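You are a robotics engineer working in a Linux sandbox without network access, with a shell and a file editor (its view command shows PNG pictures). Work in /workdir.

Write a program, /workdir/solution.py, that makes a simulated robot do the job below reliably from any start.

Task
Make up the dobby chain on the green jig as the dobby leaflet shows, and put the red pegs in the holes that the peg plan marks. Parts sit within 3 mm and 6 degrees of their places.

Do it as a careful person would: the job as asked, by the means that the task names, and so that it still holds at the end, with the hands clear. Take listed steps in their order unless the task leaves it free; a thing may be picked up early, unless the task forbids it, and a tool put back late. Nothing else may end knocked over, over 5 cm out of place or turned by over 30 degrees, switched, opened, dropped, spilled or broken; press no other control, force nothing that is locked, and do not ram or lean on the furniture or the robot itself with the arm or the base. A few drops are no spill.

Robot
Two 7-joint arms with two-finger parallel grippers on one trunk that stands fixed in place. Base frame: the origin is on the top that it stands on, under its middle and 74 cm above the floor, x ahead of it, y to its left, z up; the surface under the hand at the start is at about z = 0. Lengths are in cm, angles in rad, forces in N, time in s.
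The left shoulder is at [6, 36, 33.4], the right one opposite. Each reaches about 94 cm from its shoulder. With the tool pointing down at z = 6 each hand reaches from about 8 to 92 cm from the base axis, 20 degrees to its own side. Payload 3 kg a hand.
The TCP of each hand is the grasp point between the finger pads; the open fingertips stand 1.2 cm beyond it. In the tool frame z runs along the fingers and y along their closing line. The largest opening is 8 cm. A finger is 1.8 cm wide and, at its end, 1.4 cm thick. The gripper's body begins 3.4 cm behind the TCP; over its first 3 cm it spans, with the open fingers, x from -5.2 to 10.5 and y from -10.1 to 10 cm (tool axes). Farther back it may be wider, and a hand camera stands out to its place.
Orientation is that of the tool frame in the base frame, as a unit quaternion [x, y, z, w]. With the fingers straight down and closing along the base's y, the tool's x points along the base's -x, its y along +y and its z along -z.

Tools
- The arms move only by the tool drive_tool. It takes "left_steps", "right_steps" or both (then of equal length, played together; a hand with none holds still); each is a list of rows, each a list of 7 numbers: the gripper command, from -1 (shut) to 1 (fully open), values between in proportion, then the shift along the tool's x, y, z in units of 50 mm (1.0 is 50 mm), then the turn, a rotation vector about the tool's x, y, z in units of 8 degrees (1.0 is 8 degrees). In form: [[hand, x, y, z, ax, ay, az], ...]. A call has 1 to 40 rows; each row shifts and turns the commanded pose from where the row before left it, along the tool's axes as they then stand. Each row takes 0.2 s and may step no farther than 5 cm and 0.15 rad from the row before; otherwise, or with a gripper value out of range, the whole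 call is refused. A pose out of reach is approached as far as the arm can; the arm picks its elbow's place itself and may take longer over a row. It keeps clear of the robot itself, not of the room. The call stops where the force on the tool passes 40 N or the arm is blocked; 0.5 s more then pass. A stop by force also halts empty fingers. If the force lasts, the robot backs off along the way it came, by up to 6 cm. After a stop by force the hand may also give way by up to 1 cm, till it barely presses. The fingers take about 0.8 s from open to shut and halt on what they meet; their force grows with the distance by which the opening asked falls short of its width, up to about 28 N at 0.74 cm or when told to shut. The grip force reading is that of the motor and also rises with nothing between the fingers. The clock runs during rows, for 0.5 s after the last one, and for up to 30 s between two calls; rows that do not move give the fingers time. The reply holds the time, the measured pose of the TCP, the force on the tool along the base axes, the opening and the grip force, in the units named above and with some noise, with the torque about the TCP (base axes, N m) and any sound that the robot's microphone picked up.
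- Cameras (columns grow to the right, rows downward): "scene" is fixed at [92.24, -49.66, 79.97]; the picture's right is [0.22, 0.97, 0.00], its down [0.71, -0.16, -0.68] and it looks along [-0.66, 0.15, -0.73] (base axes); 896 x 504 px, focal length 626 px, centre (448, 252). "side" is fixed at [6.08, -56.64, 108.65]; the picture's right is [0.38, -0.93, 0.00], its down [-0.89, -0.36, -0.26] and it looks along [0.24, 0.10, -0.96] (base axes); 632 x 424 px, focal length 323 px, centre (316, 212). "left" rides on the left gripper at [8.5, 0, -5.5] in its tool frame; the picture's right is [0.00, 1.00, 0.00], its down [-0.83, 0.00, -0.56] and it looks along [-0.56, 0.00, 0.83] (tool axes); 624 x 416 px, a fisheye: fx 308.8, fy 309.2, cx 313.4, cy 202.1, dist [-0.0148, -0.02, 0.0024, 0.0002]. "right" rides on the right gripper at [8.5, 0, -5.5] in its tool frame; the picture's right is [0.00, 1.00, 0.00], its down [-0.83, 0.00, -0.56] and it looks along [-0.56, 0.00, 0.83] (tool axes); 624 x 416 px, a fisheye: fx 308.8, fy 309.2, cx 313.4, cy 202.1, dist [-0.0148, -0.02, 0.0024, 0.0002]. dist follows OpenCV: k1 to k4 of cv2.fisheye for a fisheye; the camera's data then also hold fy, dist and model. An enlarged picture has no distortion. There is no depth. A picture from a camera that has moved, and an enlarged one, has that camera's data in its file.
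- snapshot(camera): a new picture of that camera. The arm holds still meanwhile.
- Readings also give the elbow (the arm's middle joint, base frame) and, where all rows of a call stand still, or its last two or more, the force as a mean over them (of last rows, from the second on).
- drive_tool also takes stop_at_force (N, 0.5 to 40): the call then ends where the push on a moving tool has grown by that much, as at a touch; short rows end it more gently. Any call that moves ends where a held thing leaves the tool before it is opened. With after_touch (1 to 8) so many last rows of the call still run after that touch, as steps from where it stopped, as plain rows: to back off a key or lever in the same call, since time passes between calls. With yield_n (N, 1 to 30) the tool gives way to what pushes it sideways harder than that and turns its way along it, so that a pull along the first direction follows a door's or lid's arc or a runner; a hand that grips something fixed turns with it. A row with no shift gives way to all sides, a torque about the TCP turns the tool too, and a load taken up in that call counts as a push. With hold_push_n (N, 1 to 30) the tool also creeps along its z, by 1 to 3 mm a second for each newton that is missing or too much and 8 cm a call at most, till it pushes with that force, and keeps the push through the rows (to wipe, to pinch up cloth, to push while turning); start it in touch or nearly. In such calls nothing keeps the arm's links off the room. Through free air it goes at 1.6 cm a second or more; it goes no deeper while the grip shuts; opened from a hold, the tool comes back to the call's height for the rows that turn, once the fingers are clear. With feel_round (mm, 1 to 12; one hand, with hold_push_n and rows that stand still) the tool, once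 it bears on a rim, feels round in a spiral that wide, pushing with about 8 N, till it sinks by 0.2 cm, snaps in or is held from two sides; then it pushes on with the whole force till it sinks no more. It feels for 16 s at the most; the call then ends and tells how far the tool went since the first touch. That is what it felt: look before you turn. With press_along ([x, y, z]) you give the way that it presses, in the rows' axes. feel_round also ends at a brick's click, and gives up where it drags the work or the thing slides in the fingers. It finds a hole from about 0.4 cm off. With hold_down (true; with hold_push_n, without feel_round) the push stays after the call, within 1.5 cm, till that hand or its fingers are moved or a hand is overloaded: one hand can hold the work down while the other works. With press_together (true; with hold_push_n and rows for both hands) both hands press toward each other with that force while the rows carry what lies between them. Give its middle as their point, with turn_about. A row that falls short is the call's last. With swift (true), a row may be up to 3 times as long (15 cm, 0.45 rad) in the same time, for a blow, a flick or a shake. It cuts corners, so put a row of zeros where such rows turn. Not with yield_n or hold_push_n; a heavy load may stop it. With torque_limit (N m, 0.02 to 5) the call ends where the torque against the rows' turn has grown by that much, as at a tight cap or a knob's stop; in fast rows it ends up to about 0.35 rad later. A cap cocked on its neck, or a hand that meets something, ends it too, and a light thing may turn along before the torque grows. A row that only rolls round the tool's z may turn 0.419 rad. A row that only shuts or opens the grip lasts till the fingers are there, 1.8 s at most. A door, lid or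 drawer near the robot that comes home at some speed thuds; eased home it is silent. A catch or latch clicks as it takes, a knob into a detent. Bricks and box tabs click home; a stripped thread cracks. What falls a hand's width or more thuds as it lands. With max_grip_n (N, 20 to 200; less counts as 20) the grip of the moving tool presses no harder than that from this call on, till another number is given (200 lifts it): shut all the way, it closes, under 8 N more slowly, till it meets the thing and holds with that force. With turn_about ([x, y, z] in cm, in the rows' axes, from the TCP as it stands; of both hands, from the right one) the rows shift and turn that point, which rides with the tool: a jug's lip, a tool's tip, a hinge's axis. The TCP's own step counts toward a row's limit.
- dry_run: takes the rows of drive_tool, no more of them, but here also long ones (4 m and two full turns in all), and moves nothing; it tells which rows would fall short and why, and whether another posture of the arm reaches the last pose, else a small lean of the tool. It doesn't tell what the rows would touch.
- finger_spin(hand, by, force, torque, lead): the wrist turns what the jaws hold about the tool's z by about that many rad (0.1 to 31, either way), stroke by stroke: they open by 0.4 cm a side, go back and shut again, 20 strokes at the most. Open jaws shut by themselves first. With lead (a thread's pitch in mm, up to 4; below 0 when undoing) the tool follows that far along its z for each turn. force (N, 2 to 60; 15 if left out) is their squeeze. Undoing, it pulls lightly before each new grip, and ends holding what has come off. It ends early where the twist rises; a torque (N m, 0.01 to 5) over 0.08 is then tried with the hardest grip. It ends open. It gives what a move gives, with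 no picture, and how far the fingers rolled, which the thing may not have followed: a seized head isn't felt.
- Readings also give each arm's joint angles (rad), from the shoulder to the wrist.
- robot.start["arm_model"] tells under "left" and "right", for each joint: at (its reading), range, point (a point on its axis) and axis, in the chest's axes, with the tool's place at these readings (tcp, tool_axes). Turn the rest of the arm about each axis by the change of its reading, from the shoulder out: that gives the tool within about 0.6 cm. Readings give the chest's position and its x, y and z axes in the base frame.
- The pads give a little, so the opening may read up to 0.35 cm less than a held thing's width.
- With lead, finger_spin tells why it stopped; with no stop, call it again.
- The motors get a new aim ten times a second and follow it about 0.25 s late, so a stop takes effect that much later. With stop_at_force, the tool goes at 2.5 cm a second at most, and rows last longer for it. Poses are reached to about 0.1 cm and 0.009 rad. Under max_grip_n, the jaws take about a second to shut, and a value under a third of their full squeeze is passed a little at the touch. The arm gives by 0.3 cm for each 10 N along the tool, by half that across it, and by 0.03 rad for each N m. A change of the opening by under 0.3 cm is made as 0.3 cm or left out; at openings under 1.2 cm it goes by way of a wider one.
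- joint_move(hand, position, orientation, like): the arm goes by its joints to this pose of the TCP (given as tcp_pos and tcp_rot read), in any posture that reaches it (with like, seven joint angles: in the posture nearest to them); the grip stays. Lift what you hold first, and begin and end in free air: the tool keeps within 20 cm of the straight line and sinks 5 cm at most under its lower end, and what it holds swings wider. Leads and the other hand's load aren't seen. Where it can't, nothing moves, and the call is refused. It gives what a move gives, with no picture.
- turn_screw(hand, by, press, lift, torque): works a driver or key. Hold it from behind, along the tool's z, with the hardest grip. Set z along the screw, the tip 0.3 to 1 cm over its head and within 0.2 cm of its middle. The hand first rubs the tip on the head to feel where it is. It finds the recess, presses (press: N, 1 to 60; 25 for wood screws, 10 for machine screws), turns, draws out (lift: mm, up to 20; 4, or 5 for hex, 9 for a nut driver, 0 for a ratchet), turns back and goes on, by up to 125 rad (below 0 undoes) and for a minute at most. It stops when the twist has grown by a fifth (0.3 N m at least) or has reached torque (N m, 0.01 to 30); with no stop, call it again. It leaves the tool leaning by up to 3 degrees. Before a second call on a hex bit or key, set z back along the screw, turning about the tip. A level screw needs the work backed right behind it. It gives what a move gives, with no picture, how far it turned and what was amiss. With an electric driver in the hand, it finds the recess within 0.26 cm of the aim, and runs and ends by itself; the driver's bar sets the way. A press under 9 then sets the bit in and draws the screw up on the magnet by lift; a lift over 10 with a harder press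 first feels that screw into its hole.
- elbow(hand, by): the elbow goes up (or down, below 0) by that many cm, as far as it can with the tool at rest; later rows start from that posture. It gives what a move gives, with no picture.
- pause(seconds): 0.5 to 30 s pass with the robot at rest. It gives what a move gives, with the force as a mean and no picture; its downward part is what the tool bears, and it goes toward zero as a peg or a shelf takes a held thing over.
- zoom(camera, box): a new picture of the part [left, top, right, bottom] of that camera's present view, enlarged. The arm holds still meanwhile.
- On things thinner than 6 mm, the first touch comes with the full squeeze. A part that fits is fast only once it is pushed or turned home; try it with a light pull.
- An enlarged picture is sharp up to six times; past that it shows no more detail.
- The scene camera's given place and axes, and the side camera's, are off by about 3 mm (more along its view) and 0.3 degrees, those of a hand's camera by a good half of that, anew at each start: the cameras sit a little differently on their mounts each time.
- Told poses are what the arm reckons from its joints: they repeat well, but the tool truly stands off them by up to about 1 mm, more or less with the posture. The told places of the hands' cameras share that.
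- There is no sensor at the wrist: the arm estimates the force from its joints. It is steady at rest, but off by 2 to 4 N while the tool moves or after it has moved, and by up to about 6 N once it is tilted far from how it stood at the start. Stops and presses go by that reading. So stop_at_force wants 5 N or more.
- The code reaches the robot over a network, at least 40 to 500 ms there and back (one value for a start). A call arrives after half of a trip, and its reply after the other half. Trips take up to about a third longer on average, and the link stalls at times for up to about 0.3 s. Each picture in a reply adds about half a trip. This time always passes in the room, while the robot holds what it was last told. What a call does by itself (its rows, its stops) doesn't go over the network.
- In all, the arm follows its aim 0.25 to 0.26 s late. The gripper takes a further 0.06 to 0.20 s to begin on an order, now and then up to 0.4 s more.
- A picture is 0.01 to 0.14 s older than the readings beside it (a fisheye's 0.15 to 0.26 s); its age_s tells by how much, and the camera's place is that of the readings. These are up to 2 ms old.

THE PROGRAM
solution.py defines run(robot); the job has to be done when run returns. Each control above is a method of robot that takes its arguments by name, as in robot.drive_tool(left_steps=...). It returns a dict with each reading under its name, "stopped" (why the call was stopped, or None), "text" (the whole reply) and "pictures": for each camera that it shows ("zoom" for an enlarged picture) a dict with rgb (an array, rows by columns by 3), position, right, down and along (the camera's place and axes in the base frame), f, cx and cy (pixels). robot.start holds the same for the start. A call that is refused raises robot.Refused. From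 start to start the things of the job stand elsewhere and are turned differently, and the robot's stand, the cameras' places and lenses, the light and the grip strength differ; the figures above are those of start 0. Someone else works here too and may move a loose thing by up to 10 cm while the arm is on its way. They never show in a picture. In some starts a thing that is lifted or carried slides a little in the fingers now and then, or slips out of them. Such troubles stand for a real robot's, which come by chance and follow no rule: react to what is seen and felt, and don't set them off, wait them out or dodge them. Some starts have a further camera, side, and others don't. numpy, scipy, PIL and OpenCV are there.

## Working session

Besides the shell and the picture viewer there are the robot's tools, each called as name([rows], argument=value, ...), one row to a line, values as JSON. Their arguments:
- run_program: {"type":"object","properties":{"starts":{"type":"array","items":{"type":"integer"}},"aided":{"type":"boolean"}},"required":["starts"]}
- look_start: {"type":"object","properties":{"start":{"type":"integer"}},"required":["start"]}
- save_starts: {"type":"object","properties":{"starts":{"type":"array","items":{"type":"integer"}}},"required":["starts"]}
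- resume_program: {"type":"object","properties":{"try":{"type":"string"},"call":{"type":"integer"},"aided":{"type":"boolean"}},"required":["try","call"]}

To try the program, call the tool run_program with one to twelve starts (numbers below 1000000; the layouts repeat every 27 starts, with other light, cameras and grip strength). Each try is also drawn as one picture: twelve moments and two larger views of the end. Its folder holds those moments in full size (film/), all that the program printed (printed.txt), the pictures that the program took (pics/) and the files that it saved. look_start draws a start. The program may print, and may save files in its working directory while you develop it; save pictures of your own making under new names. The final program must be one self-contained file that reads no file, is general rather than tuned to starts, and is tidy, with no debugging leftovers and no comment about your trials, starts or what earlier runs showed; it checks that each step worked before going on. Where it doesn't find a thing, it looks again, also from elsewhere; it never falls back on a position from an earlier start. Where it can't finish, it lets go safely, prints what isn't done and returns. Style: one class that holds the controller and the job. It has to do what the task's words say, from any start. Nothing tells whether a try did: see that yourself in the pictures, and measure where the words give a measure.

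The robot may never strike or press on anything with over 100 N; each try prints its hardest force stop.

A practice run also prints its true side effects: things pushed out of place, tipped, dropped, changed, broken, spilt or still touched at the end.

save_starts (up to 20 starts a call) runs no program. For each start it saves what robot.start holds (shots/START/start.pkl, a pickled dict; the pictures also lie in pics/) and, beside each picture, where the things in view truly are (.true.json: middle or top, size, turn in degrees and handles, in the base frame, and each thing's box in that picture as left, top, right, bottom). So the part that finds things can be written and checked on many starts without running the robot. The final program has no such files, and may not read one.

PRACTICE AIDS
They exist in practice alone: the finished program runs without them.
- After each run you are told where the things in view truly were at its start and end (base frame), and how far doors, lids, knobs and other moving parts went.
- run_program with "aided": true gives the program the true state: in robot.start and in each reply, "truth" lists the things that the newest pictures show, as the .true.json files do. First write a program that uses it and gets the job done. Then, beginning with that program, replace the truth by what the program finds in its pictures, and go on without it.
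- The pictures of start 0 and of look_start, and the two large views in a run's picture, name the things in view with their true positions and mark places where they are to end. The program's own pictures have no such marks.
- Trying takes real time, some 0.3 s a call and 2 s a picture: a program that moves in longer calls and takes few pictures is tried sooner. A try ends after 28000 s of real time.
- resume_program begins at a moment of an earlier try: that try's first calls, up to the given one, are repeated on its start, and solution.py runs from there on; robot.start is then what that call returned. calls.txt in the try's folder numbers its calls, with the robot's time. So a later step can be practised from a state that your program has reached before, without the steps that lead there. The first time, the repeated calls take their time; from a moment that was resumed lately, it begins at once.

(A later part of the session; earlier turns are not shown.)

```bash
cd /workdir && dev/build.sh dev/dbg.py && tail -15 src/20_robot.py && head -62 src/30_camera.py && cat src/50_finding.py
```

```text
    wrist = ARM_LINK >= 5
    low_palm = COARSE_HAND[:, 2] > -10
    return np.min([gap(arm[:, wrist], ARM_RADIUS[wrist], ARM_LINK <= 2) - 2.0,
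                   gap(palm, COARSE_HAND[:, 3], SHOULDER | (ARM_LINK == 2)) - 4.0,
                   gap(palm[:, low_palm], COARSE_HAND[low_palm, 3], np.isin(ARM_LINK, (3, 4, 5)))], 0)


def awkwardness(postures):
    """A cost that prefers an upright arm with a straight wrist, away from the joint limits."""
    q = np.atleast_2d(postures)
    return (0.5 * q[:, 2] ** 2 + 0.3 * q[:, 4] ** 2 + 0.1 * q[:, 0] ** 2 + 0.05 * (q[:, 6] + 0.8) ** 2
            + 12 * np.maximum(0, 0.3 - limit_margin(q)) + 3 * np.maximum(0, 0.8 - q[:, 3])
            + 4 * np.maximum(0, 0.1 - q[:, 5]) + 7 * np.maximum(0, -0.85 - q[:, 1]))


# ---------------------------------------------------------------- cameras

def make_view(picture):
    left, _, right = np.linalg.svd([picture["right"], picture["down"], picture["along"]])
    return Record(rgb=picture.get("rgb"), origin=np.array(picture["position"], float), axes=left @ right,
                  focal=np.array([picture["f"], picture.get("fy", picture["f"])], float),
                  centre=np.array([picture["cx"], picture["cy"]], float),
                  fisheye=picture["dist"] if picture.get("model") == "fisheye" else None)


def bend(view, angle):
    return 1 + sum(k * angle ** (2 * n + 2) for n, k in enumerate(view.fisheye))


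def project(view, points):
    """Pixels of points; those behind the camera fall far outside the picture."""
    local = (points - view.origin) @ view.axes.T
    if view.fisheye is None:
        flat = local[..., :2] / np.maximum(local[..., 2:], 1e-3)
    else:
        off_axis = np.hypot(local[..., :1], local[..., 1:2]) + 1e-9
        angle = np.arctan2(off_axis, local[..., 2:])
        flat = local[..., :2] / off_axis * angle * bend(view, np.minimum(angle, 1.3))
    return flat * view.focal + view.centre


def rays(view, pixels):
    flat = (np.asarray(pixels, float) - view.centre) / view.focal
    if view.fisheye is None:
        local = np.concatenate([flat, np.ones_like(flat[..., :1])], -1)
    else:
        bent = np.linalg.norm(flat, axis=-1, keepdims=True) + 1e-9
        angle = bent
        for _ in range(8):
            angle = bent / bend(view, angle)
        local = np.concatenate([flat / bent * np.sin(angle), np.cos(angle)], -1)
    return unit(local @ view.axes)


def on_level(view, pixels, height):
    """Where the rays through these pixels meet the level plane at this height."""
    way = rays(view, pixels)
    return view.origin + way * (height - view.origin[2]) / np.minimum(way[..., 2:], -1e-3)


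def hidden(origin, points, boxes=(), balls=()):
    """Which points lie behind a box or a ball, seen from the origin."""
    way = points - origin
    length = np.linalg.norm(way, axis=-1)
    blocked = np.zeros(length.shape, bool)
    for b in boxes:
        start = (origin - b.pose[:3, 3]) @ b.pose[:3, :3]
        step = way @ b.pose[:3, :3] + 1e-9
        half = b.half + b.rounding
        first, second = (-half - start) / step, (half - start) / step
        enter, leave = np.minimum(first, second).max(-1), np.maximum(first, second).min(-1)
        blocked |= (enter < leave) & (leave > 0) & (enter < 1 - 0.15 / length)
    for *centre, radius in balls:
        share = np.clip(way @ (centre - origin) / length ** 2, 0, 1)
        blocked |= np.linalg.norm(origin + share[..., None] * way - centre, axis=-1) < radius
    return blocked

# ---------------------------------------------------------------- finding things in pictures

def outline(view, pose, model, boxes):
    """Points along a model's visible contours, their outward normals and their pieces."""
    points, normals, owners, first = [], [], [], None
    for number, part in enumerate(model):
        corners = carry(pose, part.corners)
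        if part.normal is not None and unit(view.origin - corners[0]) @ pose[:3, :3] @ part.normal < 0.2:
            continue
        cone = ConvexHull(np.vstack([view.origin, corners]), qhull_options="QJ")
        rim = (cone.simplices == 0).any(1)
        if not rim.any():
            continue
        start, end = corners[np.sort(cone.simplices[rim])[:, 1:].T - 1]
        lengths = np.linalg.norm(np.cross(end - start, unit(start - view.origin)), axis=1) + 1e-9
        reached = np.cumsum(lengths)
        along = np.arange(part.spacing / 2, reached[-1], part.spacing)
        edge = np.searchsorted(reached, along)
        spots = end[edge] + (start - end)[edge] * ((reached[edge] - along) / lengths[edge])[:, None]
        outward = cone.equations[rim, :3]
        free = np.ones(len(spots), bool)
        if first is None:
            first = outward
        elif part.normal is None:
            free = ((spots - view.origin) @ first.T).max(1) > 0.06
        points.append(spots[free])
        normals.append(outward[edge][free])
        owners.append(np.full(free.sum(), number))
    if not points:
        return np.zeros((0, 3)), np.zeros((0, 3)), np.zeros(0, int)
    points, normals, owners = (np.concatenate(values) for values in (points, normals, owners))
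    seen = visible(view, points, boxes)
    return points[seen], normals[seen], owners[seen]


def edges_near(view, points, normals, colours, reach):
    """The offsets and strengths of the best few edges along each normal, and their tolerance."""
    pixel = np.linalg.norm(points - view.origin, axis=1) / view.focal[0]
    span = np.maximum(reach / 12, 1.2 * pixel)
    step = np.maximum(reach / 24, span / 3)
    steps = np.arange(-24, 25)
    offsets = steps * step[:, None]
    centre = project(view, points)
    rate = (project(view, points + 0.01 * normals) - centre) / 0.01

    def profile(image, gap, rows=slice(None)):
        places = (offsets + gap * span[:, None])[rows]
        return sample(image, centre[rows, None] + places[..., None] * rate[rows, None])

    inner, outer = profile(view.smooth, -1), profile(view.smooth, 1)
    change = np.linalg.norm(inner - outer, axis=-1) / (inner.mean((1, 2))[:, None] + 40)
    change = ndimage.gaussian_filter1d(change, 1.0, axis=1)
    agreement = np.zeros_like(change)
    for colour in set(colours):
        rows = colours == colour
        agreement[rows] = profile(view.maps[colour], -2, rows) - profile(view.maps[colour], 2, rows)
    strength = change / (change + 0.2) * (0.2 + 0.8 * ramp(agreement, 0, 0.4))
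    before, here, after = change[:, :-2], change[:, 1:-1], change[:, 2:]
    peaks = (here >= before) & (here > after) & (np.abs(offsets[:, 1:-1]) < reach + span[:, None])
    places = offsets[:, 1:-1] + step[:, None] * (before - after) / (2 * (before + after) - 4 * here - 1e-9)
    strength = np.where(peaks, strength[:, 1:-1], 0)
    best = np.argsort(-strength, axis=1)[:, :4]
    return (np.take_along_axis(np.where(peaks, places, 0), best, 1), np.take_along_axis(strength, best, 1),
            np.maximum(span, reach / 6))


def fit(views, pose, model, freedom, reaches, boxes=(), axes=np.eye(3)):
    """Shift and turn a model, about its origin, till its contours lie on edges in the pictures.

    freedom gives the doubt in each of three shifts (cm) and three turns (degrees) along the
    columns of axes; edges are sought within each of the reaches in turn. Returns the pose, the
    mean match of the contour points from 0 to 1 and their number.
    """
    scale = np.array(freedom) * np.r_[1, 1, 1, np.full(3, np.pi / 180)]
    basis = (np.kron(np.eye(2), axes) * scale)[:, scale > 0]
    random = np.random.default_rng(0)
    total = np.zeros(basis.shape[1])
    names = np.array([part.colour for part in model])
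    quality = count = 0
    for reach in reaches:
        found = []
        for view in views:
            points, normals, owners = outline(view, pose, model, boxes)
            if len(points):
                rates = np.c_[normals, np.cross(points - pose[:3, 3], normals)] @ basis
                found.append((rates, *edges_near(view, points, normals, names[owners], reach)))
        if not found:
            return Record(pose=pose, quality=0.0, count=0)
        rates, places, strengths, tolerance = (np.concatenate(values) for values in zip(*found))
        count, rows = len(rates), np.arange(len(rates))
        trials = random.normal(size=(40, len(total))) * np.minimum(1, 0.4 * reach / (rates.std(0) + 1e-9))
        trials[0] = 0
        for width in (3, 2, 1.4, 1, 1, 1):
            misses = places - (trials @ rates.T)[..., None]
            closeness = 1 / (1 + (misses / (width * tolerance[:, None])) ** 2)
            chosen = (strengths * closeness).argmax(2)
            near = np.take_along_axis(closeness, chosen[..., None], 2)[..., 0]
            match = strengths[rows, chosen] * near
            weights = match * near / (width * tolerance) ** 2
            normal = (weights[:, None] * rates.T) @ rates + 0.5 * np.eye(len(total))
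            pull = (weights * places[rows, chosen]) @ rates - 0.5 * total
            trials = np.linalg.solve(normal, pull[..., None])[..., 0]
        best = np.argmax(match.sum(1) - 0.5 * ((trials + total) ** 2).sum(1))
        total, quality = total + trials[best], match[best].mean()
        way = basis @ trials[best]
        pose = shift(*way[:3]) @ pose
        pose[:3, :3] = Rotation.from_rotvec(way[3:]).as_matrix() @ pose[:3, :3]
    return Record(pose=pose, quality=quality, count=count)


def ground_height(points, supports):
    """The height of the highest support under each point."""
    height = np.zeros(points.shape[:-1])
    for b in supports:
        local = (points - b.pose[:3, 3]) @ b.pose[:3, :3]
        over = np.all(np.abs(local[..., :2]) < b.half[:2], -1)
        height[over] = np.maximum(height[over], b.pose[2, 3] + b.half[2])
    return height


def chart(views, xs, ys, cell, boxes=(), supports=()):
    """A grid over the table, with the weight that each view has in each cell."""
    x, y = np.meshgrid(np.arange(*xs, cell), np.arange(*ys, cell), indexing="ij")
    points = np.stack([x, y, 0 * x], -1)
    points[..., 2] = ground_height(points, supports)
    stride = max(1, int(0.6 / cell))
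    coarse = points[::stride, ::stride] + (0, 0, 1.2)
    weights = []
    for view in views:
        steep = ramp(-unit(coarse - view.origin)[..., 2], 0.45, 1.0)
        weight = cv2.erode((steep * visible(view, coarse, boxes)).astype(np.float32), np.ones((3, 3)))
        weights.append(np.kron(weight, np.ones((stride, stride), np.float32))[:len(x), :x.shape[1]])
    return Record(points=points, cell=cell, views=views, weights=weights)


def sweep(grid, colour, height):
    """How much each cell, at this height over its ground, has the colour in the views that see it."""
    total = np.zeros(grid.points.shape[:2], np.float32)
    for view, weight in zip(grid.views, grid.weights):
        if weight.any():
            part = ndimage.find_objects((weight > 0).astype(int))[0]
            pixels = project(view, grid.points[part] + (0, 0, height))
            total[part] += weight[part] * sample(view.maps[colour], pixels)
    return total / np.maximum(sum(grid.weights), 0.1)


def patches(grid, image, size, rim, yaws, least, most, open_back=False):
    """Poses of the best rectangles of this size that are filled in the image and have an empty rim."""
    half = int((np.hypot(*size) / 2 + 1.5 * rim) / grid.cell)
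    x, y = np.mgrid[-half:half + 1, -half:half + 1] * grid.cell
    scores = []
    for yaw in np.radians(yaws):
        along, across = x * np.cos(yaw) + y * np.sin(yaw), y * np.cos(yaw) - x * np.sin(yaw)
        outside = np.maximum(np.abs(along) - size[0] / 2, np.abs(across) - size[1] / 2)
        inside = ramp(outside, grid.cell / 2, -grid.cell / 2)
        around = (outside > rim / 3) & (outside < rim * 4 / 3) & ~(open_back & (along > size[0] / 2))
        scores.append(cv2.filter2D(image, -1, inside / inside.sum() - around / around.sum(),
                                   borderType=cv2.BORDER_CONSTANT))
    best, yaw = np.max(scores, 0), np.array(yaws)[np.argmax(scores, 0)]
    poses = []
    while len(poses) < most and best.max() > least:
        cell = np.unravel_index(best.argmax(), best.shape)
        poses.append(shift(*grid.points[cell]) @ turn("z", yaw[cell]))
        local = (grid.points - poses[-1][:3, 3]) @ poses[-1][:3, :3]
        best[np.all(np.abs(local[..., :2]) < np.array(size) * 0.6 + 0.5, -1)] = 0
    return poses


def colour_share(views, kind, pose, boxes):
    """How much the middle of a part in this pose shows the part's colour."""
    corners = MODELS[kind][0].corners
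    points = carry(pose, (corners + corners.mean(0)) / 2)
    shares = [sample(view.maps[COLOURS[kind]], project(view, points)[None])[0, visible(view, points, boxes)]
              for view in views]
    return np.concatenate(shares + [[0.0]]).mean()


def pin_evidence(views, pose, boxes):
    """Along a link's pins, the number of points that stand out as a streak less those that don't."""
    points = carry(pose, lattice((-1.5, 1.5), (0,), np.linspace(-0.9, -0.05, 6)))
    body = moved(pose, [block((-1.9, 1.9), (-0.6, 0.6), (0.2, 1.1))])
    evidence = 0.0
    for view in views:
        seen = points[visible(view, points, [*boxes, *body])]
        if len(seen):
            across = unit(np.cross(seen - view.origin, pose[:3, 2] + 0.05 * pose[:3, 0]))
            spots = seen[:, None] + across[:, None] * np.array([-0.36, 0.36, -0.11, 0, 0.11])[:, None]
            colours = np.log(sample(view.smooth, project(view, spots)) + 20)
            colours -= 0.6 * colours.mean(-1, keepdims=True)
            streak = ((colours[:, 2:] - colours[:, :1]) * (colours[:, 2:] - colours[:, 1:2])).sum(-1).max(1)
            evidence += (2 * ramp(np.sqrt(np.maximum(streak, 0)), 0.1, 0.4) - 1).sum()
    return evidence


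def match(views, kind, pose, freedom, reaches, boxes, axes=np.eye(3)):
    """Fit a part; its quality counts the colour, and a link's pins, as well as the contours."""
    if kind == "peg":
        freedom = np.array(freedom) * np.r_[1, 1, 1, np.abs(pose[:3, 2] @ axes) < 0.9]
    found = fit(views, pose, MODELS[kind], freedom, reaches, boxes, axes)
    found.quality *= ramp(colour_share(views, kind, found.pose, boxes), 0, 0.7) * ramp(found.count, 0, 20)
    if kind == "link":
        lead = pin_evidence(views, found.pose, boxes) - pin_evidence(views, found.pose @ LINK_FLIP, boxes)
        found.quality *= np.interp(lead, (-5, -1.5, 20), (0.3, 1, 1.2))
    return found


def held_part(view, tool, load):
    """The pose of a part in the fingers, or None where the picture doesn't make it out.

    The pose that is believed stands unless it fits badly and one in which the part has slid fits well.
    """
    def best_of(poses):
        return max((match([view], kind, pose, (0.4, 0.1, 0.4, play, 8, play), (0.8, 0.4, 0.2), (), axes)
                    for pose in poses), key=lambda found: found.quality)

    kind, play, axes, believed = load.kind, 4 * (load.width > 3), tool[:3, :3], tool @ inverse(load.pose)
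    firm = match([view], kind, believed, (0.2, 0.08, 0.1, play, 3, play), (0.4, 0.25, 0.2), (), axes)
    if firm.quality < (0.55 if kind == "lag" else 0.33):
        swung = best_of(tool @ shift(z=0.7) @ turn("y", pitch) @ shift(z=-0.7) @ inverse(load.pose)
                        for pitch in (0, -45, -20, 20, 45)).pose
        slid = best_of([swung, *(pose @ alike for pose in (believed, swung) for alike in LOOK_ALIKES[kind])])
        if slid.quality > max(0.43, firm.quality + 0.13):
            return slid.pose
    return firm.pose if firm.quality > 0.22 else None


def facing(views, pose, boxes):
    """The views that look down on a spot."""
    point = pose[None, :3, 3] + (0, 0, 0.8)
    return [view for view in views if unit(view.origin - point)[0, 2] > 0.5 and visible(view, point, boxes)[0]]


def resting_poses(grid, kind, most, blank=()):
    """Poses in which parts of this kind may rest where the grid shows their colour."""
    poses = []
    for height, size, rests in RESTS[kind]:
        image = sweep(grid, COLOURS[kind], height) * (box_distance(grid.points, blank) > 0)
        yaws = range(0, 180, 180 if size[0] == size[1] else 3 if kind == "lag" else 15)
        for spot in patches(grid, image, size, 0.6, yaws, 0.2, most):
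            poses += [spot @ rest for rest in rests if lowest(kind, spot @ rest) > -0.1]
    return poses


def distinct(kind, matches, most, least, cards):
    """The best matches that don't overlap and aren't drawings on the cards.

    A lag counts as upright unless another way fits much better.
    """
    kept = []
    for found in sorted(matches, key=lambda m: -m.quality * (1.4 if kind == "lag" and m.pose[2, 2] > 0.9 else 1)):
        middle = carry(found.pose, MODELS[kind][0].corners).mean(0, keepdims=True)
        taken = [b for other in kept for b in moved(other.pose, BODIES[kind])]
        free = box_distance(middle, taken)[0] > 0.5 and box_distance(middle * (1, 1, 0), cards)[0] > 0.2
        if found.quality > least and len(kept) < most and free:
            kept.append(found)
    return kept


def find_jig(views):
    grid = chart(views, (0, 60), (-80, 50), 0.5)
    spots = patches(grid, sweep(grid, "green", 1.8), (20.5, 24.4), 3, range(-12, 13, 6), 0.4, 1)
    return spots[0] @ shift(0.85) if spots else None


def find_cards(views, jig):
    """The leaflet and the peg plan, by the lower edges of their faces."""
    x, y = jig[:2, 3]
    grid = chart(views, (x + 10, x + 42), (y - 54, y + 46), 0.4, FIXTURES[1:])
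    pale, cards = sweep(grid, "pale", 0.3), {}
    for name, (_, wide) in CARD_SIZES.items():
        for spot in patches(grid, pale, (3, wide), 2, range(-36, 37, 3), 0.2, 1, open_back=True):
            found = fit(views, spot @ shift(-1.5), MODELS[name], (1.5, 1.5, 0, 0, 0, 5), (2.5, 1.0, 0.4), FIXTURES[1:])
            if found.quality > 0.35:
                cards[name] = found.pose
                pale[np.abs(carry(inverse(found.pose), grid.points)[..., 1]) < wide / 2 + 1] = 0
    return cards


def find_racks(views, jig):
    x, y = jig[:2, 3]
    grid = chart(views, (x - 28, x + 28), (y - 54, y + 20), 0.4, FIXTURES[1:])
    spots = patches(grid, sweep(grid, "brown", 2.3), (21, 7.9), 1.2, range(0, 180, 5), 0.3, 2)
    return [fit(views, spot, MODELS["rack"], (1, 1, 0, 0, 0, 4), (1.0, 0.4), FIXTURES[1:]).pose for spot in spots]


def read_marks(view, plan):
    """Which holes the plan marks, by row and column, or None unless every mark is plain to see."""
    points = carry(plan, PLAN_MARKS[:, None] + ring(0.7, 0) @ CARD_FACE[:3, :3].T)
    red = sample(view.maps["red"], project(view, points)).mean(1)
    if visible(view, points).all() and np.all(np.abs(red - 0.5) > 0.25) and red.max() > 0.5:
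        return red.reshape(4, 6) > 0.5
    return None


def settled(kind, pose, supports):
    """A measured pose made exact where it is all but one of the ways to rest on flat ground."""
    ground = ground_height(pose[None, :3, 3], supports)[0]
    for rest in [rest for _, _, rests in RESTS[kind] for rest in rests]:
        spun = pose @ (np.array([turn("z", yaw) for yaw in range(360)]) if kind == "peg" else np.eye(4)[None])
        near = spun[np.argmax(spun[:, 2, :3] @ rest[2, :3])]
        way = near[:3, :3] @ rest[:3, :3].T
        upright = way[2, 2] > np.cos(np.radians(1.5 if kind == "lag" else 6))
        if upright and abs(pose[2, 3] - ground - rest[2, 3]) < 0.35 and ground + lowest(kind, rest) > -0.1:
            exact = turn("z", yaw_of(way)) @ rest
            exact[:3, 3] = *pose[:2, 3], ground + rest[2, 3]
            return exact
    return shift(z=max(0.0, -lowest(kind, pose))) @ pose


# Spots round the jig over which the table is surveyed.
SURVEY_SPOTS = ((0, 0), (12, -16), (12, -41), (-14, -42), (-16, -17), (-16, 8), (-12, 32), (10, 34), (12, 9))
```

```bash
cd /workdir && cat src/55_handling.py src/60_motion.py
```

```text
# ---------------------------------------------------------------- holding parts

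SLACK = 0.3
HOVER_HEIGHT = 8.6
STAND_OFF = 11.0
DRAW = 4.0
# How a lag that serves as a rake is tilted, in degrees, and how far its end reaches past the part's middle.
RAKE_ENDS = ((0, 3), (0, 1.8), (0, 0.9), (6, 2.4), (6, 1.3), (12, 1.3), (12, 0.7), (22, 0.6))
RAKE_GRASPS = [grasp for grasp in GRASPS["lag"] if grasp.pose[2, 2] < -0.9 and abs(grasp.pose[0, 3]) > 5]
# What may follow a pick, the best first: seat the part, pass it to the other hand, or rest it on the table.
WAYS = ("seat", "pass", "rest")
# The most that the hand departs from a listed grasp: a shift to the side, a lift, and roll, twist and pitch.
WRIGGLES = {"seat": (0.3, 0.4, 13, 6, 3), "pass": (0.3, 0.4, 13, 6, 3), "rest": (0.65, 0.4, 15, 25, 7)}


def laden(kind, grasp):
    """The hand with a part in it, as balls in the tool frame."""
    balls = PART_BALLS[kind]
    return np.vstack([COARSE_HAND, np.c_[carry(inverse(grasp.pose), balls[:, :3]), balls[:, 3]]])


def spare_room(tools, opening, boxes):
    """For each tool pose, the least of the margins to the boxes, to the columns and to too flat a slant."""
    return np.min([clearance(tools, hand_balls(opening), boxes), column_clearance(tools, opening + 1),
                   -5 * (0.5 + tools[:, 2, 2])], 0)


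def gaps_and_costs(tools, opening, boxes):
    """For each tool pose, the room at the sides of the hand and a cost."""
    gaps = np.minimum(clearance(shift(z=0.7) @ tools, hand_balls(opening), boxes), 1.0)
    return gaps, 8 * np.maximum(0.7 - gaps, 0) ** 2 + 1.5 * (1 + tools[:, 2, 2])


def placings(kind, grasp, poses, boxes):
    """Options for bringing a held part into one of these poses, each with the number of its pose."""
    tools, opening = (poses[:, None] @ SPINS[kind] @ grasp.pose).reshape(-1, 4, 4), grasp.width + SLACK
    numbers = np.flatnonzero(tools[:, 2, 2] < -0.5)
    numbers = numbers[spare_room(shift(z=0.3) @ tools[numbers], opening, boxes) > 0]
    return [Record(tool=tools[n], number=n // len(SPINS[kind]), grasp=grasp, opening=opening, draw=np.zeros(3),
                   gap=gap, cost=cost) for n, gap, cost in zip(numbers, *gaps_and_costs(tools[numbers], opening, boxes))]


def wriggled(grasp, wriggles):
    """The tool poses in the part's frame that these wriggles make of a grasp."""
    poses = np.tile(np.eye(4), (len(wriggles), 1, 1))
    poses[:, 0, 3], poses[:, 2, 3] = wriggles[:, 0], -wriggles[:, 1]
    poses[:, :3, :3] = Rotation.from_euler("XZY", wriggles[:, 2:] + (0, 0, grasp.pitch), degrees=True).as_matrix()
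    return grasp.pads @ poses @ PADS_TO_TOOL


def purchase(grasp, tools):
    """For tool poses in a part's frame: how far inside both pads its faces come, and the opening needed."""
    x, y, z = np.moveaxis(carry(inverse(tools), grasp.faces), -1, 0)
    inside = np.minimum(0.9 - np.abs(x), FINGER_TIP - z)
    depth = np.minimum(np.where(y > 0, inside, -1).max(1), np.where(y < 0, inside, -1).max(1))
    return depth, 2 * np.abs(y * (np.abs(x) < 1.2)).max(1) + SLACK


def takings(kind, grasp, pose, boxes, most):
    """Options for taking a part in a grasp, each with the best wriggle within these limits.

    skew tells how a narrow part or a lag that the hand meets askew rights itself between the pads.
    """
    most = np.multiply(most, (1, 1, 1, 0 if kind == "lag" else 0.6 if grasp.width > 3 else 1, 1))
    spun = pose @ SPINS[kind]
    spun = spun[(spun @ grasp.pose)[:, 2, 2] < -0.4]
    spun = spun[spare_room(spun @ grasp.pose, grasp.width + SLACK, boxes) > -1.3 * most.any()]
    random, options = np.random.default_rng(0), []
    usual = min(purchase(grasp, grasp.pose[None])[0][0], 0.55)
    for part in spun:
        wriggle = np.zeros(5)
        for size in (1, 0.5, 0.3, 0.15) if most.any() else (0,):
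            steps = np.vstack([np.zeros(5), size * most * random.uniform(-1, 1, (30 if size else 0, 5))])
            wriggles = np.clip(wriggle + steps, most * (-1, 0, -1, -1, -1), most)
            relative = wriggled(grasp, wriggles)
            depths, openings = purchase(grasp, relative)
            spare = np.minimum(spare_room(part @ relative, openings, boxes), depths - 0.2)
            gaps, costs = gaps_and_costs(part @ relative, openings, boxes)
            costs += np.abs(wriggles) @ (2, 2, 0.2, 0.12, 0.02) + 10 * np.maximum(usual - depths, 0)
            n = np.argmin(costs + (spare < 0) * (20 - 100 * spare))
            wriggle = wriggles[n]
        if spare[n] >= 0:
            flush = wriggled(grasp, wriggle[None] * (1, 1, grasp.width > 3, grasp.width > 3, 1))[0]
            options.append(Record(tool=part @ relative[n], grasp=grasp, skew=inverse(flush) @ relative[n],
                                  opening=openings[n], draw=np.zeros(3), gap=gaps[n], cost=costs[n]))
    return options


def clear_poses(kind, rests, jig, boxes):
    """Some poses for a part on clear spots of the table, spread out but near where both arms reach, and their costs."""
    spots = carry(jig, lattice(range(-20, 15, 2), range(-48, 37, 2), (0,)))
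    spots = spots[box_distance(spots + Z, boxes) > 2.5]
    poses, costs = [], []
    for rest, yaw in product(rests, (0, 90)):
        tried = np.tile(turn("z", yaw_of(jig) + yaw) @ rest, (len(spots), 1, 1))
        tried[:, :3, 3] += spots
        room = clearance(tried, PART_BALLS[kind], boxes)
        cost = 0.1 * np.linalg.norm(spots - (34, 0, 0), axis=1) + 3 * np.maximum(4 - room, 0)
        order = np.argsort(cost)
        firsts = np.sort(np.unique(spots[order] // 7, axis=0, return_index=True)[1])
        best = [n for n in order[firsts[:7]] if room[n] > 1.5]
        poses, costs = poses + list(tried[best]), costs + list(cost[best])
    return np.reshape(poses, (-1, 4, 4)), costs


def from_column(points):
    """The level way to each point from the nearer of the arms' upright columns."""
    return points[..., :2] - ARM_BASE[:2, 3] * np.where(points[..., 1:2] > 0, (1, -1), 1)


def leeway(points, boxes):
    """How free a part at these points lies of the arms' columns and of what rises beside it."""
    column = np.linalg.norm(from_column(points), axis=-1)
    walls = [b for b in boxes if b.pose[2, 3] + np.abs(b.pose[2, :3]) @ b.half + b.rounding > points[0, 2]]
    return np.min([column - 12, points[:, 0] - REAR_EDGE - 3, 1.5 * box_distance(points, walls)], 0).clip(max=6)


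def spots_on(kind, pose, guided):
    """Spots on a part from which a fingertip drags it along x, each with the part's slide and the length."""
    corners = MODELS[kind][0].corners
    size = np.ptp(corners, axis=0)
    spots = carry(pose, corners.mean(0) + np.outer((-0.3, 0, 0.3), size * (size == size.max())))
    spots[:, 2] = carry(pose, corners)[:, 2].max() - 0.3
    return [(spot, share * X, n * DRAW) for spot in spots for share, n in ((0.5, 1), (0.75, 2), (0.75, 3))
            if guided or n == 1]


def spots_behind(kind, pose, guided):
    """Spots from which a fingertip pushes a part along x, each with the part's slide and the length."""
    along, across, _ = carry(pose, np.linspace(*PART_BALLS[kind][[0, -1], :3], 13)).T
    spots = []
    for side in np.linspace(across.min() - 1.2, across.max() + 1.2, 13):
        reach = (PART_BALLS[kind][0, 3] + 1.25) ** 2 - (across - side) ** 2
        backs = np.where(reach > 0, along - np.sqrt(np.abs(reach)), np.inf)
        spot = np.array([backs.min(), side, lowest(kind, pose) + 0.25])
        normal = unit(np.array([along[backs.argmin()] - spot[0], across[backs.argmin()] - side, 0]))
        spots.append((spot, normal[0] * unit(normal + X) / (1 + abs(side) / 2), DRAW))
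        spots += [(spot, X * (1 - 0.2 * normal[1] ** 2), n * DRAW) for n in (2, 3) if guided and normal[0] > 0.9]
    return spots


def finger_strokes(kind, pose, boxes, on_top):
    """Strokes of a fingertip that bring a part more leeway; they are short unless a wall guides it."""
    walls = [b for b in boxes[1:] if b.half.max() > 5 and box_distance(pose[None, :3, 3], [b])[0] < 2.5]
    guided = {round(yaw_of(b.pose) + side) % 360 for b in walls for side in (0, 90, 180, 270)}
    for heading in {*range(0, 360, 20), *guided}:
        frame = shift(*pose[:2, 3], lowest(kind, pose)) @ turn("z", heading)
        for spot, slide, length in (spots_on if on_top else spots_behind)(kind, inverse(frame) @ pose, heading in guided):
            room = leeway(carry(frame, np.outer(np.linspace(0, length, 5), slide) + 0.4 * Z), boxes)
            if room[1:].min() > room[0] - 0.06 * (length - DRAW) and room[-1] > room[0] + 0.15:
                yield Record(point=carry(frame, [spot])[0], heading=heading, draw=length * frame[:3, 0],
                             cost=2 * (room[0] - room[-1]) + 0.6 * (length - DRAW))


def nudge_options(kind, pose, boxes, on_top):
    """Tool poses that set one fingertip of the open hand behind a part or on it, each with its draw."""
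    attitudes, touches, options = [], [], []
    for yaw, pitch, side in product(range(0, 360, 10), (0, -14, -26, 15, 30, 44), (-4.7, 4.7)):
        for x in (0,) if not on_top else (-0.8 * np.sign(pitch),) if pitch else (-0.6, 0, 0.6):
            attitudes.append(turn("z", yaw) @ DOWN @ turn("y", pitch))
            touches.append((x, side, FINGER_TIP if on_top else 0.5))
    tips = spread(8.0, np.zeros((0, 4)), FINGER_BALLS[FINGER_BALLS[:, 2] == FINGER_TIP])
    depths = carry(np.array(attitudes), tips[:, :3])[..., 2].min(1)
    for stroke in sorted(finger_strokes(kind, pose, boxes, on_top), key=lambda stroke: stroke.cost):
        tools, draw = turn("z", stroke.heading) @ attitudes, stroke.draw
        tools[:, :2, 3] = stroke.point[:2] - np.einsum("nij,nj->ni", tools[:, :2, :3], touches)
        tools[:, 2, 3] = stroke.point[2] - depths
        for balls, share in product((tips, hand_balls(8.0)), np.linspace(0, 1, round(np.linalg.norm(draw) / 2) + 1)):
            if len(tools):
                there, others = shift(*share * draw) @ tools, boxes + moved(pose, [] if share or on_top else BODIES[kind])
                tools = tools[(column_clearance(there, 8.0) > 0) & (clearance(there, balls, others) > 0.05)]
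        for tool, cost in zip(tools, gaps_and_costs(tools, 8.0, boxes)[1]):
            options.append(Record(tool=tool, grasp=Record(pose=inverse(pose) @ tool, penalty=0.0), opening=8.0,
                                  draw=draw, cost=stroke.cost + cost - 0.5 * abs(unit(draw) @ tool[:3, 1])))
        if len(options) > 150:
            break
    return options


def rake_strokes(kind, pose, boxes, others):
    """Poses from which the end of a lag sweeps a part on the table to more leeway, with draws and costs.

    The lag keeps clear of the boxes, and had better not sweep the others along.
    """
    spine, radius = carry(pose, PART_BALLS[kind][:, :3]), PART_BALLS[kind][0, 3]
    edges = balls_at(lattice(np.linspace(-10.8, 10.8, 19), (-1.3, 0, 1.3), (-0.9, 0.9)), 0.0)
    steps, strokes = np.arange(13), []
    for heading in range(0, 360, 15):
        frame = shift(*pose[:2, 3]) @ turn("z", heading)
        room = leeway(carry(frame, np.outer(steps, X) + 0.4 * Z), boxes)
        gains = (room - room[0] - 0.15 * steps) * (np.minimum.accumulate(room) > room[0] - 0.3)
        lengths = {length for length in (gains.argmax(), gains[:7].argmax()) if gains[length] > 0.7}
        for length, slant, side, (tilt, overlap) in product(lengths, (0, -20, 20), (90, -90), RAKE_ENDS):
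            face, draw = frame @ turn("z", slant), (length + 0.5) * frame[:3, 0]
            back = carry(inverse(face), spine)[:, 0].min() - radius - 0.5
            lag = (face @ shift(back - LAG_HALF[1], 0, 0.3) @ turn("z", side) @ shift(-overlap) @ turn("y", -tilt)
                   @ shift(*LAG_HALF * (1, 0, 1)))
            path = between(lag, shift(*draw) @ lag, 6)
            spare = clearance(path, edges, others)
            if spare[0] > 0.3 and clearance(path, edges, boxes).min() > 0.25:
                cost = abs(slant) / 20 + tilt / 20 - overlap - 1.5 * gains[length] + 4 * (spare.min() < 0.3)
                strokes.append(Record(pose=lag, draw=draw, cost=cost))
    return sorted(strokes, key=lambda stroke: stroke.cost)[:150]


def reach_cost(hand, tool):
    """A guess at how hard a tool pose is for an arm."""
    outward = tool[:2, 3] - (MIRROR[hand] @ ARM_BASE)[:2, 3]
    wrist = np.linalg.norm(outward - 20 * tool[:2, 2])
    return 0.08 * (max(36 - wrist, 0) + max(wrist - 64, 0)) + 0.3 * (1 + unit(outward) @ tool[:2, 0])


def second_grasps(kind, held, grasp):
    """Tool poses in the part's frame at which another hand can take a held part in this grasp."""
    tools = SPINS[kind] @ grasp.pose
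    tools = tools[tools[:, :3, 2] @ held.pose[:3, 2] < 0.6]
    if not len(tools):
        return tools
    relative = inverse(held.pose) @ tools
    balls = np.vstack([hand_balls(grasp.width + 1.2), finger_balls(grasp.width)])
    boxes = hand_boxes(held.width + 1.0) + hand_boxes(held.width)[:4]
    gaps = np.min([clearance(path, balls, boxes) for back in (0, 2.5, 6)
                   for path in (relative @ shift(z=-back), shift(z=back) @ relative)], 0)
    return tools[[n for n in np.argsort(-gaps)[:2] if gaps[n] > 0.15]]


def meeting_poses(giver, held, taken, spots):
    """Poses of a part in the air for a hand-over, those that suit both arms best first."""
    poses = np.tile(np.eye(4), (600, 1, 1))
    poses[:, :3, :3] = Rotation.random(600, random_state=0).as_matrix()
    merit = 0
    for hand, grasp in ((giver, held), (OTHER[giver], taken)):
        tools = MIRROR[hand] @ poses @ grasp
        merit = merit + tools[:, :3, 2] @ (0.1, 0.8, -0.6) + 0.15 * tools[:, 2, 0]
    return [shift(*spot) @ poses[n] for first in (0, 8, 16) for spot in spots
            for n in np.argsort(-merit)[first:first + 8]]


# ---------------------------------------------------------------- controller and job

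class DobbyChain:
    """Drives the two arms and does the job. A step that fails raises RuntimeError."""

    def __init__(self, robot):
        self.robot = robot
        self.reading = robot.start
        self.random = np.random.default_rng(0)
        self.opening = dict.fromkeys(HANDS, 8.0)
        self.load = dict.fromkeys(HANDS)
        self.camera_error = {hand: np.zeros(3) for hand in HANDS}
        self.cast, self.lens = {}, {}
        self.way_out = {hand: [] for hand in HANDS}
        self.active = "right"
        self.jig = None
        self.tall, self.low = [card_zone(-200, 200), block((-12, 75), (-200, 200), (0, 15))], []
        self.parts, self.places = [], []
        self.setbacks = []
        self.known = {}

    # ------------------------------------------------------------ readings and plain moves

    def call(self, control, **arguments):
        self.reading = {**self.reading, **getattr(self.robot, control)(**arguments)}
        return self.reading

    def tool(self, hand):
        pose = shift(*self.reading[f"{hand}_tcp_pos"])
        pose[:3, :3] = Rotation.from_quat(self.reading[f"{hand}_tcp_rot"]).as_matrix()
        return pose

    def posture(self, hand):
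        return np.array(self.reading[f"{hand}_joint angles"])

    def width(self, hand):
        return self.reading[f"{hand}_width"]

    def rows(self, hand, goal, step):
        """Rows of drive_tool for a straight line from where the tool is."""
        start = self.tool(hand)
        way, spin = difference(start, goal)
        count = int(max(np.linalg.norm(way) / step, np.linalg.norm(spin) / min(0.13, step / 8))) + 1
        poses = between(start, goal, count + 1)
        steps = inverse(poses[:-1]) @ poses[1:]
        turns = Rotation.from_matrix(steps[:, :3, :3]).as_rotvec(degrees=True)
        return np.c_[np.full(count, self.opening[hand] / 4 - 1), steps[:, :3, 3] / 5, turns / 8].tolist()

    def line(self, hand, goal, step=2.5, **guard):
        """Go straight to a pose; tells whether the hand got there."""
        rows = self.rows(hand, goal, step)
        for first in range(0, len(rows), 40):
            if self.call("drive_tool", **{f"{hand}_steps": rows[first:first + 40]}, **guard)["stopped"]:
                break
        way, spin = difference(self.tool(hand), goal)
        return np.linalg.norm(way) < 0.45 and np.linalg.norm(spin) < 0.05

    def set_fingers(self, hand, opening):
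        self.opening[hand] = opening
        self.call("drive_tool", **{f"{hand}_steps": [[opening / 4 - 1, 0, 0, 0, 0, 0, 0]]})

    def open_wide(self, hand):
        if self.opening[hand] < 8:
            self.set_fingers(hand, 8.0)

    # ------------------------------------------------------------ moves through the room

    def room(self, hand, postures, balls, other=None, close=False, opening=8.0):
        """Clearance to spare in each posture; below zero there is too little.

        balls stand for the hand with its load and other for the other arm, parked if left out.
        Close to the work less room will do, and the hand is checked apart.
        """
        frames = link_frames(hand, postures)
        arm = arm_points(frames)
        points = np.concatenate([arm[:, ARM_LINK > 1], carry(frames[:, 8], balls[:, :3])], 1)
        radii = np.r_[ARM_RADIUS[ARM_LINK > 1], balls[:, 3]]
        margin = 0.8 if close and other is not None else 2.3
        other = whole_arm(OTHER[hand], PARKED) if other is None else other
        palm = carry(frames[:, 8], COARSE_HAND[:, :3])
        gaps = box_distance(points, FIXTURES + AIRWAY + self.tall, 12) - radii
        return np.min([gaps[:, :-len(balls)].min(1) - 0.8 if close else gaps.min(1) - 1.5,
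                       ball_gap(points, radii, other) - margin,
                       ball_gap(palm, COARSE_HAND[:, 3], other[np.flatnonzero(SHOULDER)]) - 4.3,
                       column_clearance(frames[:, 8], opening),
                       self_clearance(frames, arm, palm)], 0)

    def bulk(self, hand):
        load = self.load[hand]
        return COARSE_HAND if load is None else laden(load.kind, load)

    def route(self, hand, goal, margin):
        """Postures from here to the goal with clear straight stretches between (RRT-Connect), or None."""
        start, balls = self.posture(hand), self.bulk(hand)
        other = whole_arm(OTHER[hand], self.posture(OTHER[hand]), self.bulk(OTHER[hand]))
        ends = self.room(hand, [start, goal], balls, other)

        def extend(first, second):
            path = np.linspace(first, second, int(np.abs(second - first).max() / 0.04) + 2)
            # Close to its ends a path needs no more room than they have.
            wanted = np.min([np.minimum(margin, spare - 0.3 + 2 * margin * np.abs(path - end).max(1))
                             for spare, end in zip(ends, (start, goal))], 0)
            blocked = np.flatnonzero(self.room(hand, path, balls, other) < wanted)
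            return (second, True) if not len(blocked) else (path[max(blocked[0] - 2, 0)], False)

        def grow(tree, aim):
            branch = min(tree, key=lambda b: np.square(b[-1] - aim).sum())
            reached, arrived = extend(branch[-1], aim)
            tree.append(branch + [reached])
            return arrived

        trees = [[start]], [[goal]]
        for attempt in range(600):
            near, far = trees[::1 if attempt % 2 else -1]
            if attempt:
                aim = start + (goal - start) * self.random.random()
                aim = aim + self.random.normal(0, min(0.15 + attempt / 60, 1.3), 7)
                grow(near, np.clip(aim, JOINT_RANGE[0] + 0.15, JOINT_RANGE[1] - 0.15))
            if grow(far, near[-1][-1]):
                break
        else:
            return None
        path = trees[0][-1] + trees[1][-1][-2::-1]
        if len(path) > 2:
            path = [q for pair in zip(path, path[1:]) for q in np.linspace(*pair, 4)[:-1]] + [goal]
        kept = [0]
        while kept[-1] < len(path) - 1:
            later = range(len(path) - 1, kept[-1] + 1, -1)
            kept.append(next((n for n in later if extend(path[kept[-1]], path[n])[1]), kept[-1] + 1))
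        return [path[n] for n in kept[1:]]

    def hop(self, hand, goal, halvings=4):
        """One straight stretch in joint space; tells whether the arm came to lie as asked.

        The stretch is halved while the tool would swing wide or dip, or the move is refused.
        """
        start = self.posture(hand)
        tools = link_frames(hand, np.linspace(start, goal, 9))[:, 8]
        points, span = tools[:, :3, 3], np.abs(goal - start).max()
        swing = np.linalg.norm(points - np.linspace(points[0], points[-1], 9), axis=1).max()
        dip = points[[0, -1], 2].min() - points[:, 2].min()
        if not (swing < 14 and dip < 3 and span < 2.8 and self.joint_move(hand, tools[-1], goal)):
            if halvings and span > 0.25:
                return all(self.hop(hand, end, halvings - 1) for end in ((start + goal) / 2, goal))
            if span < 0.5:
                self.line(hand, tools[-1])
        astray = np.linalg.norm(whole_arm(hand, self.posture(hand)) - whole_arm(hand, goal), axis=1)
        return astray[np.argmax(ARM_LINK == 3):].max() < 4

    def joint_move(self, hand, tool, posture):
        """Tells whether the robot took the move."""
        try:
            reading = self.call("joint_move", hand=hand, position=tool[:3, 3].tolist(), like=posture.tolist(),
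                                orientation=Rotation.from_matrix(tool[:3, :3]).as_quat().tolist())
        except self.robot.Refused:
            return False
        if reading["stopped"]:
            raise RuntimeError(f"the {hand} arm was stopped on its way")
        return True

    def reach(self, hand, goal, alone=True):
        """Take an arm to a posture and tell whether it got there; unless they work together, the other parks."""
        if alone:
            self.travel(OTHER[hand], PARKED, alone=False)
            self.active = hand
        if np.abs(self.posture(hand) - goal).max() < (0.2 if goal is PARKED else 0.005):
            return True
        for margin in (1.5, 1.0, 2.5, 0.5, 1.5):
            path = self.route(hand, goal, margin)
            if path and all(self.hop(hand, posture) for posture in path):
                return True
        return False

    def travel(self, hand, goal, alone=True):
        if not self.reach(hand, goal, alone):
            raise RuntimeError(f"the {hand} arm did not get where it was sent")

    def free_postures(self, hand, tool, balls, other=None):
        """Postures for this tool pose that a long move may end in, the easiest first."""
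        postures = postures_for(hand, tool)
        if len(postures):
            postures = postures[self.room(hand, postures, balls, other) > 0.5]
        return postures[np.argsort(awkwardness(postures) + 0.15 * np.abs(postures - self.posture(hand)).max(1))]
```

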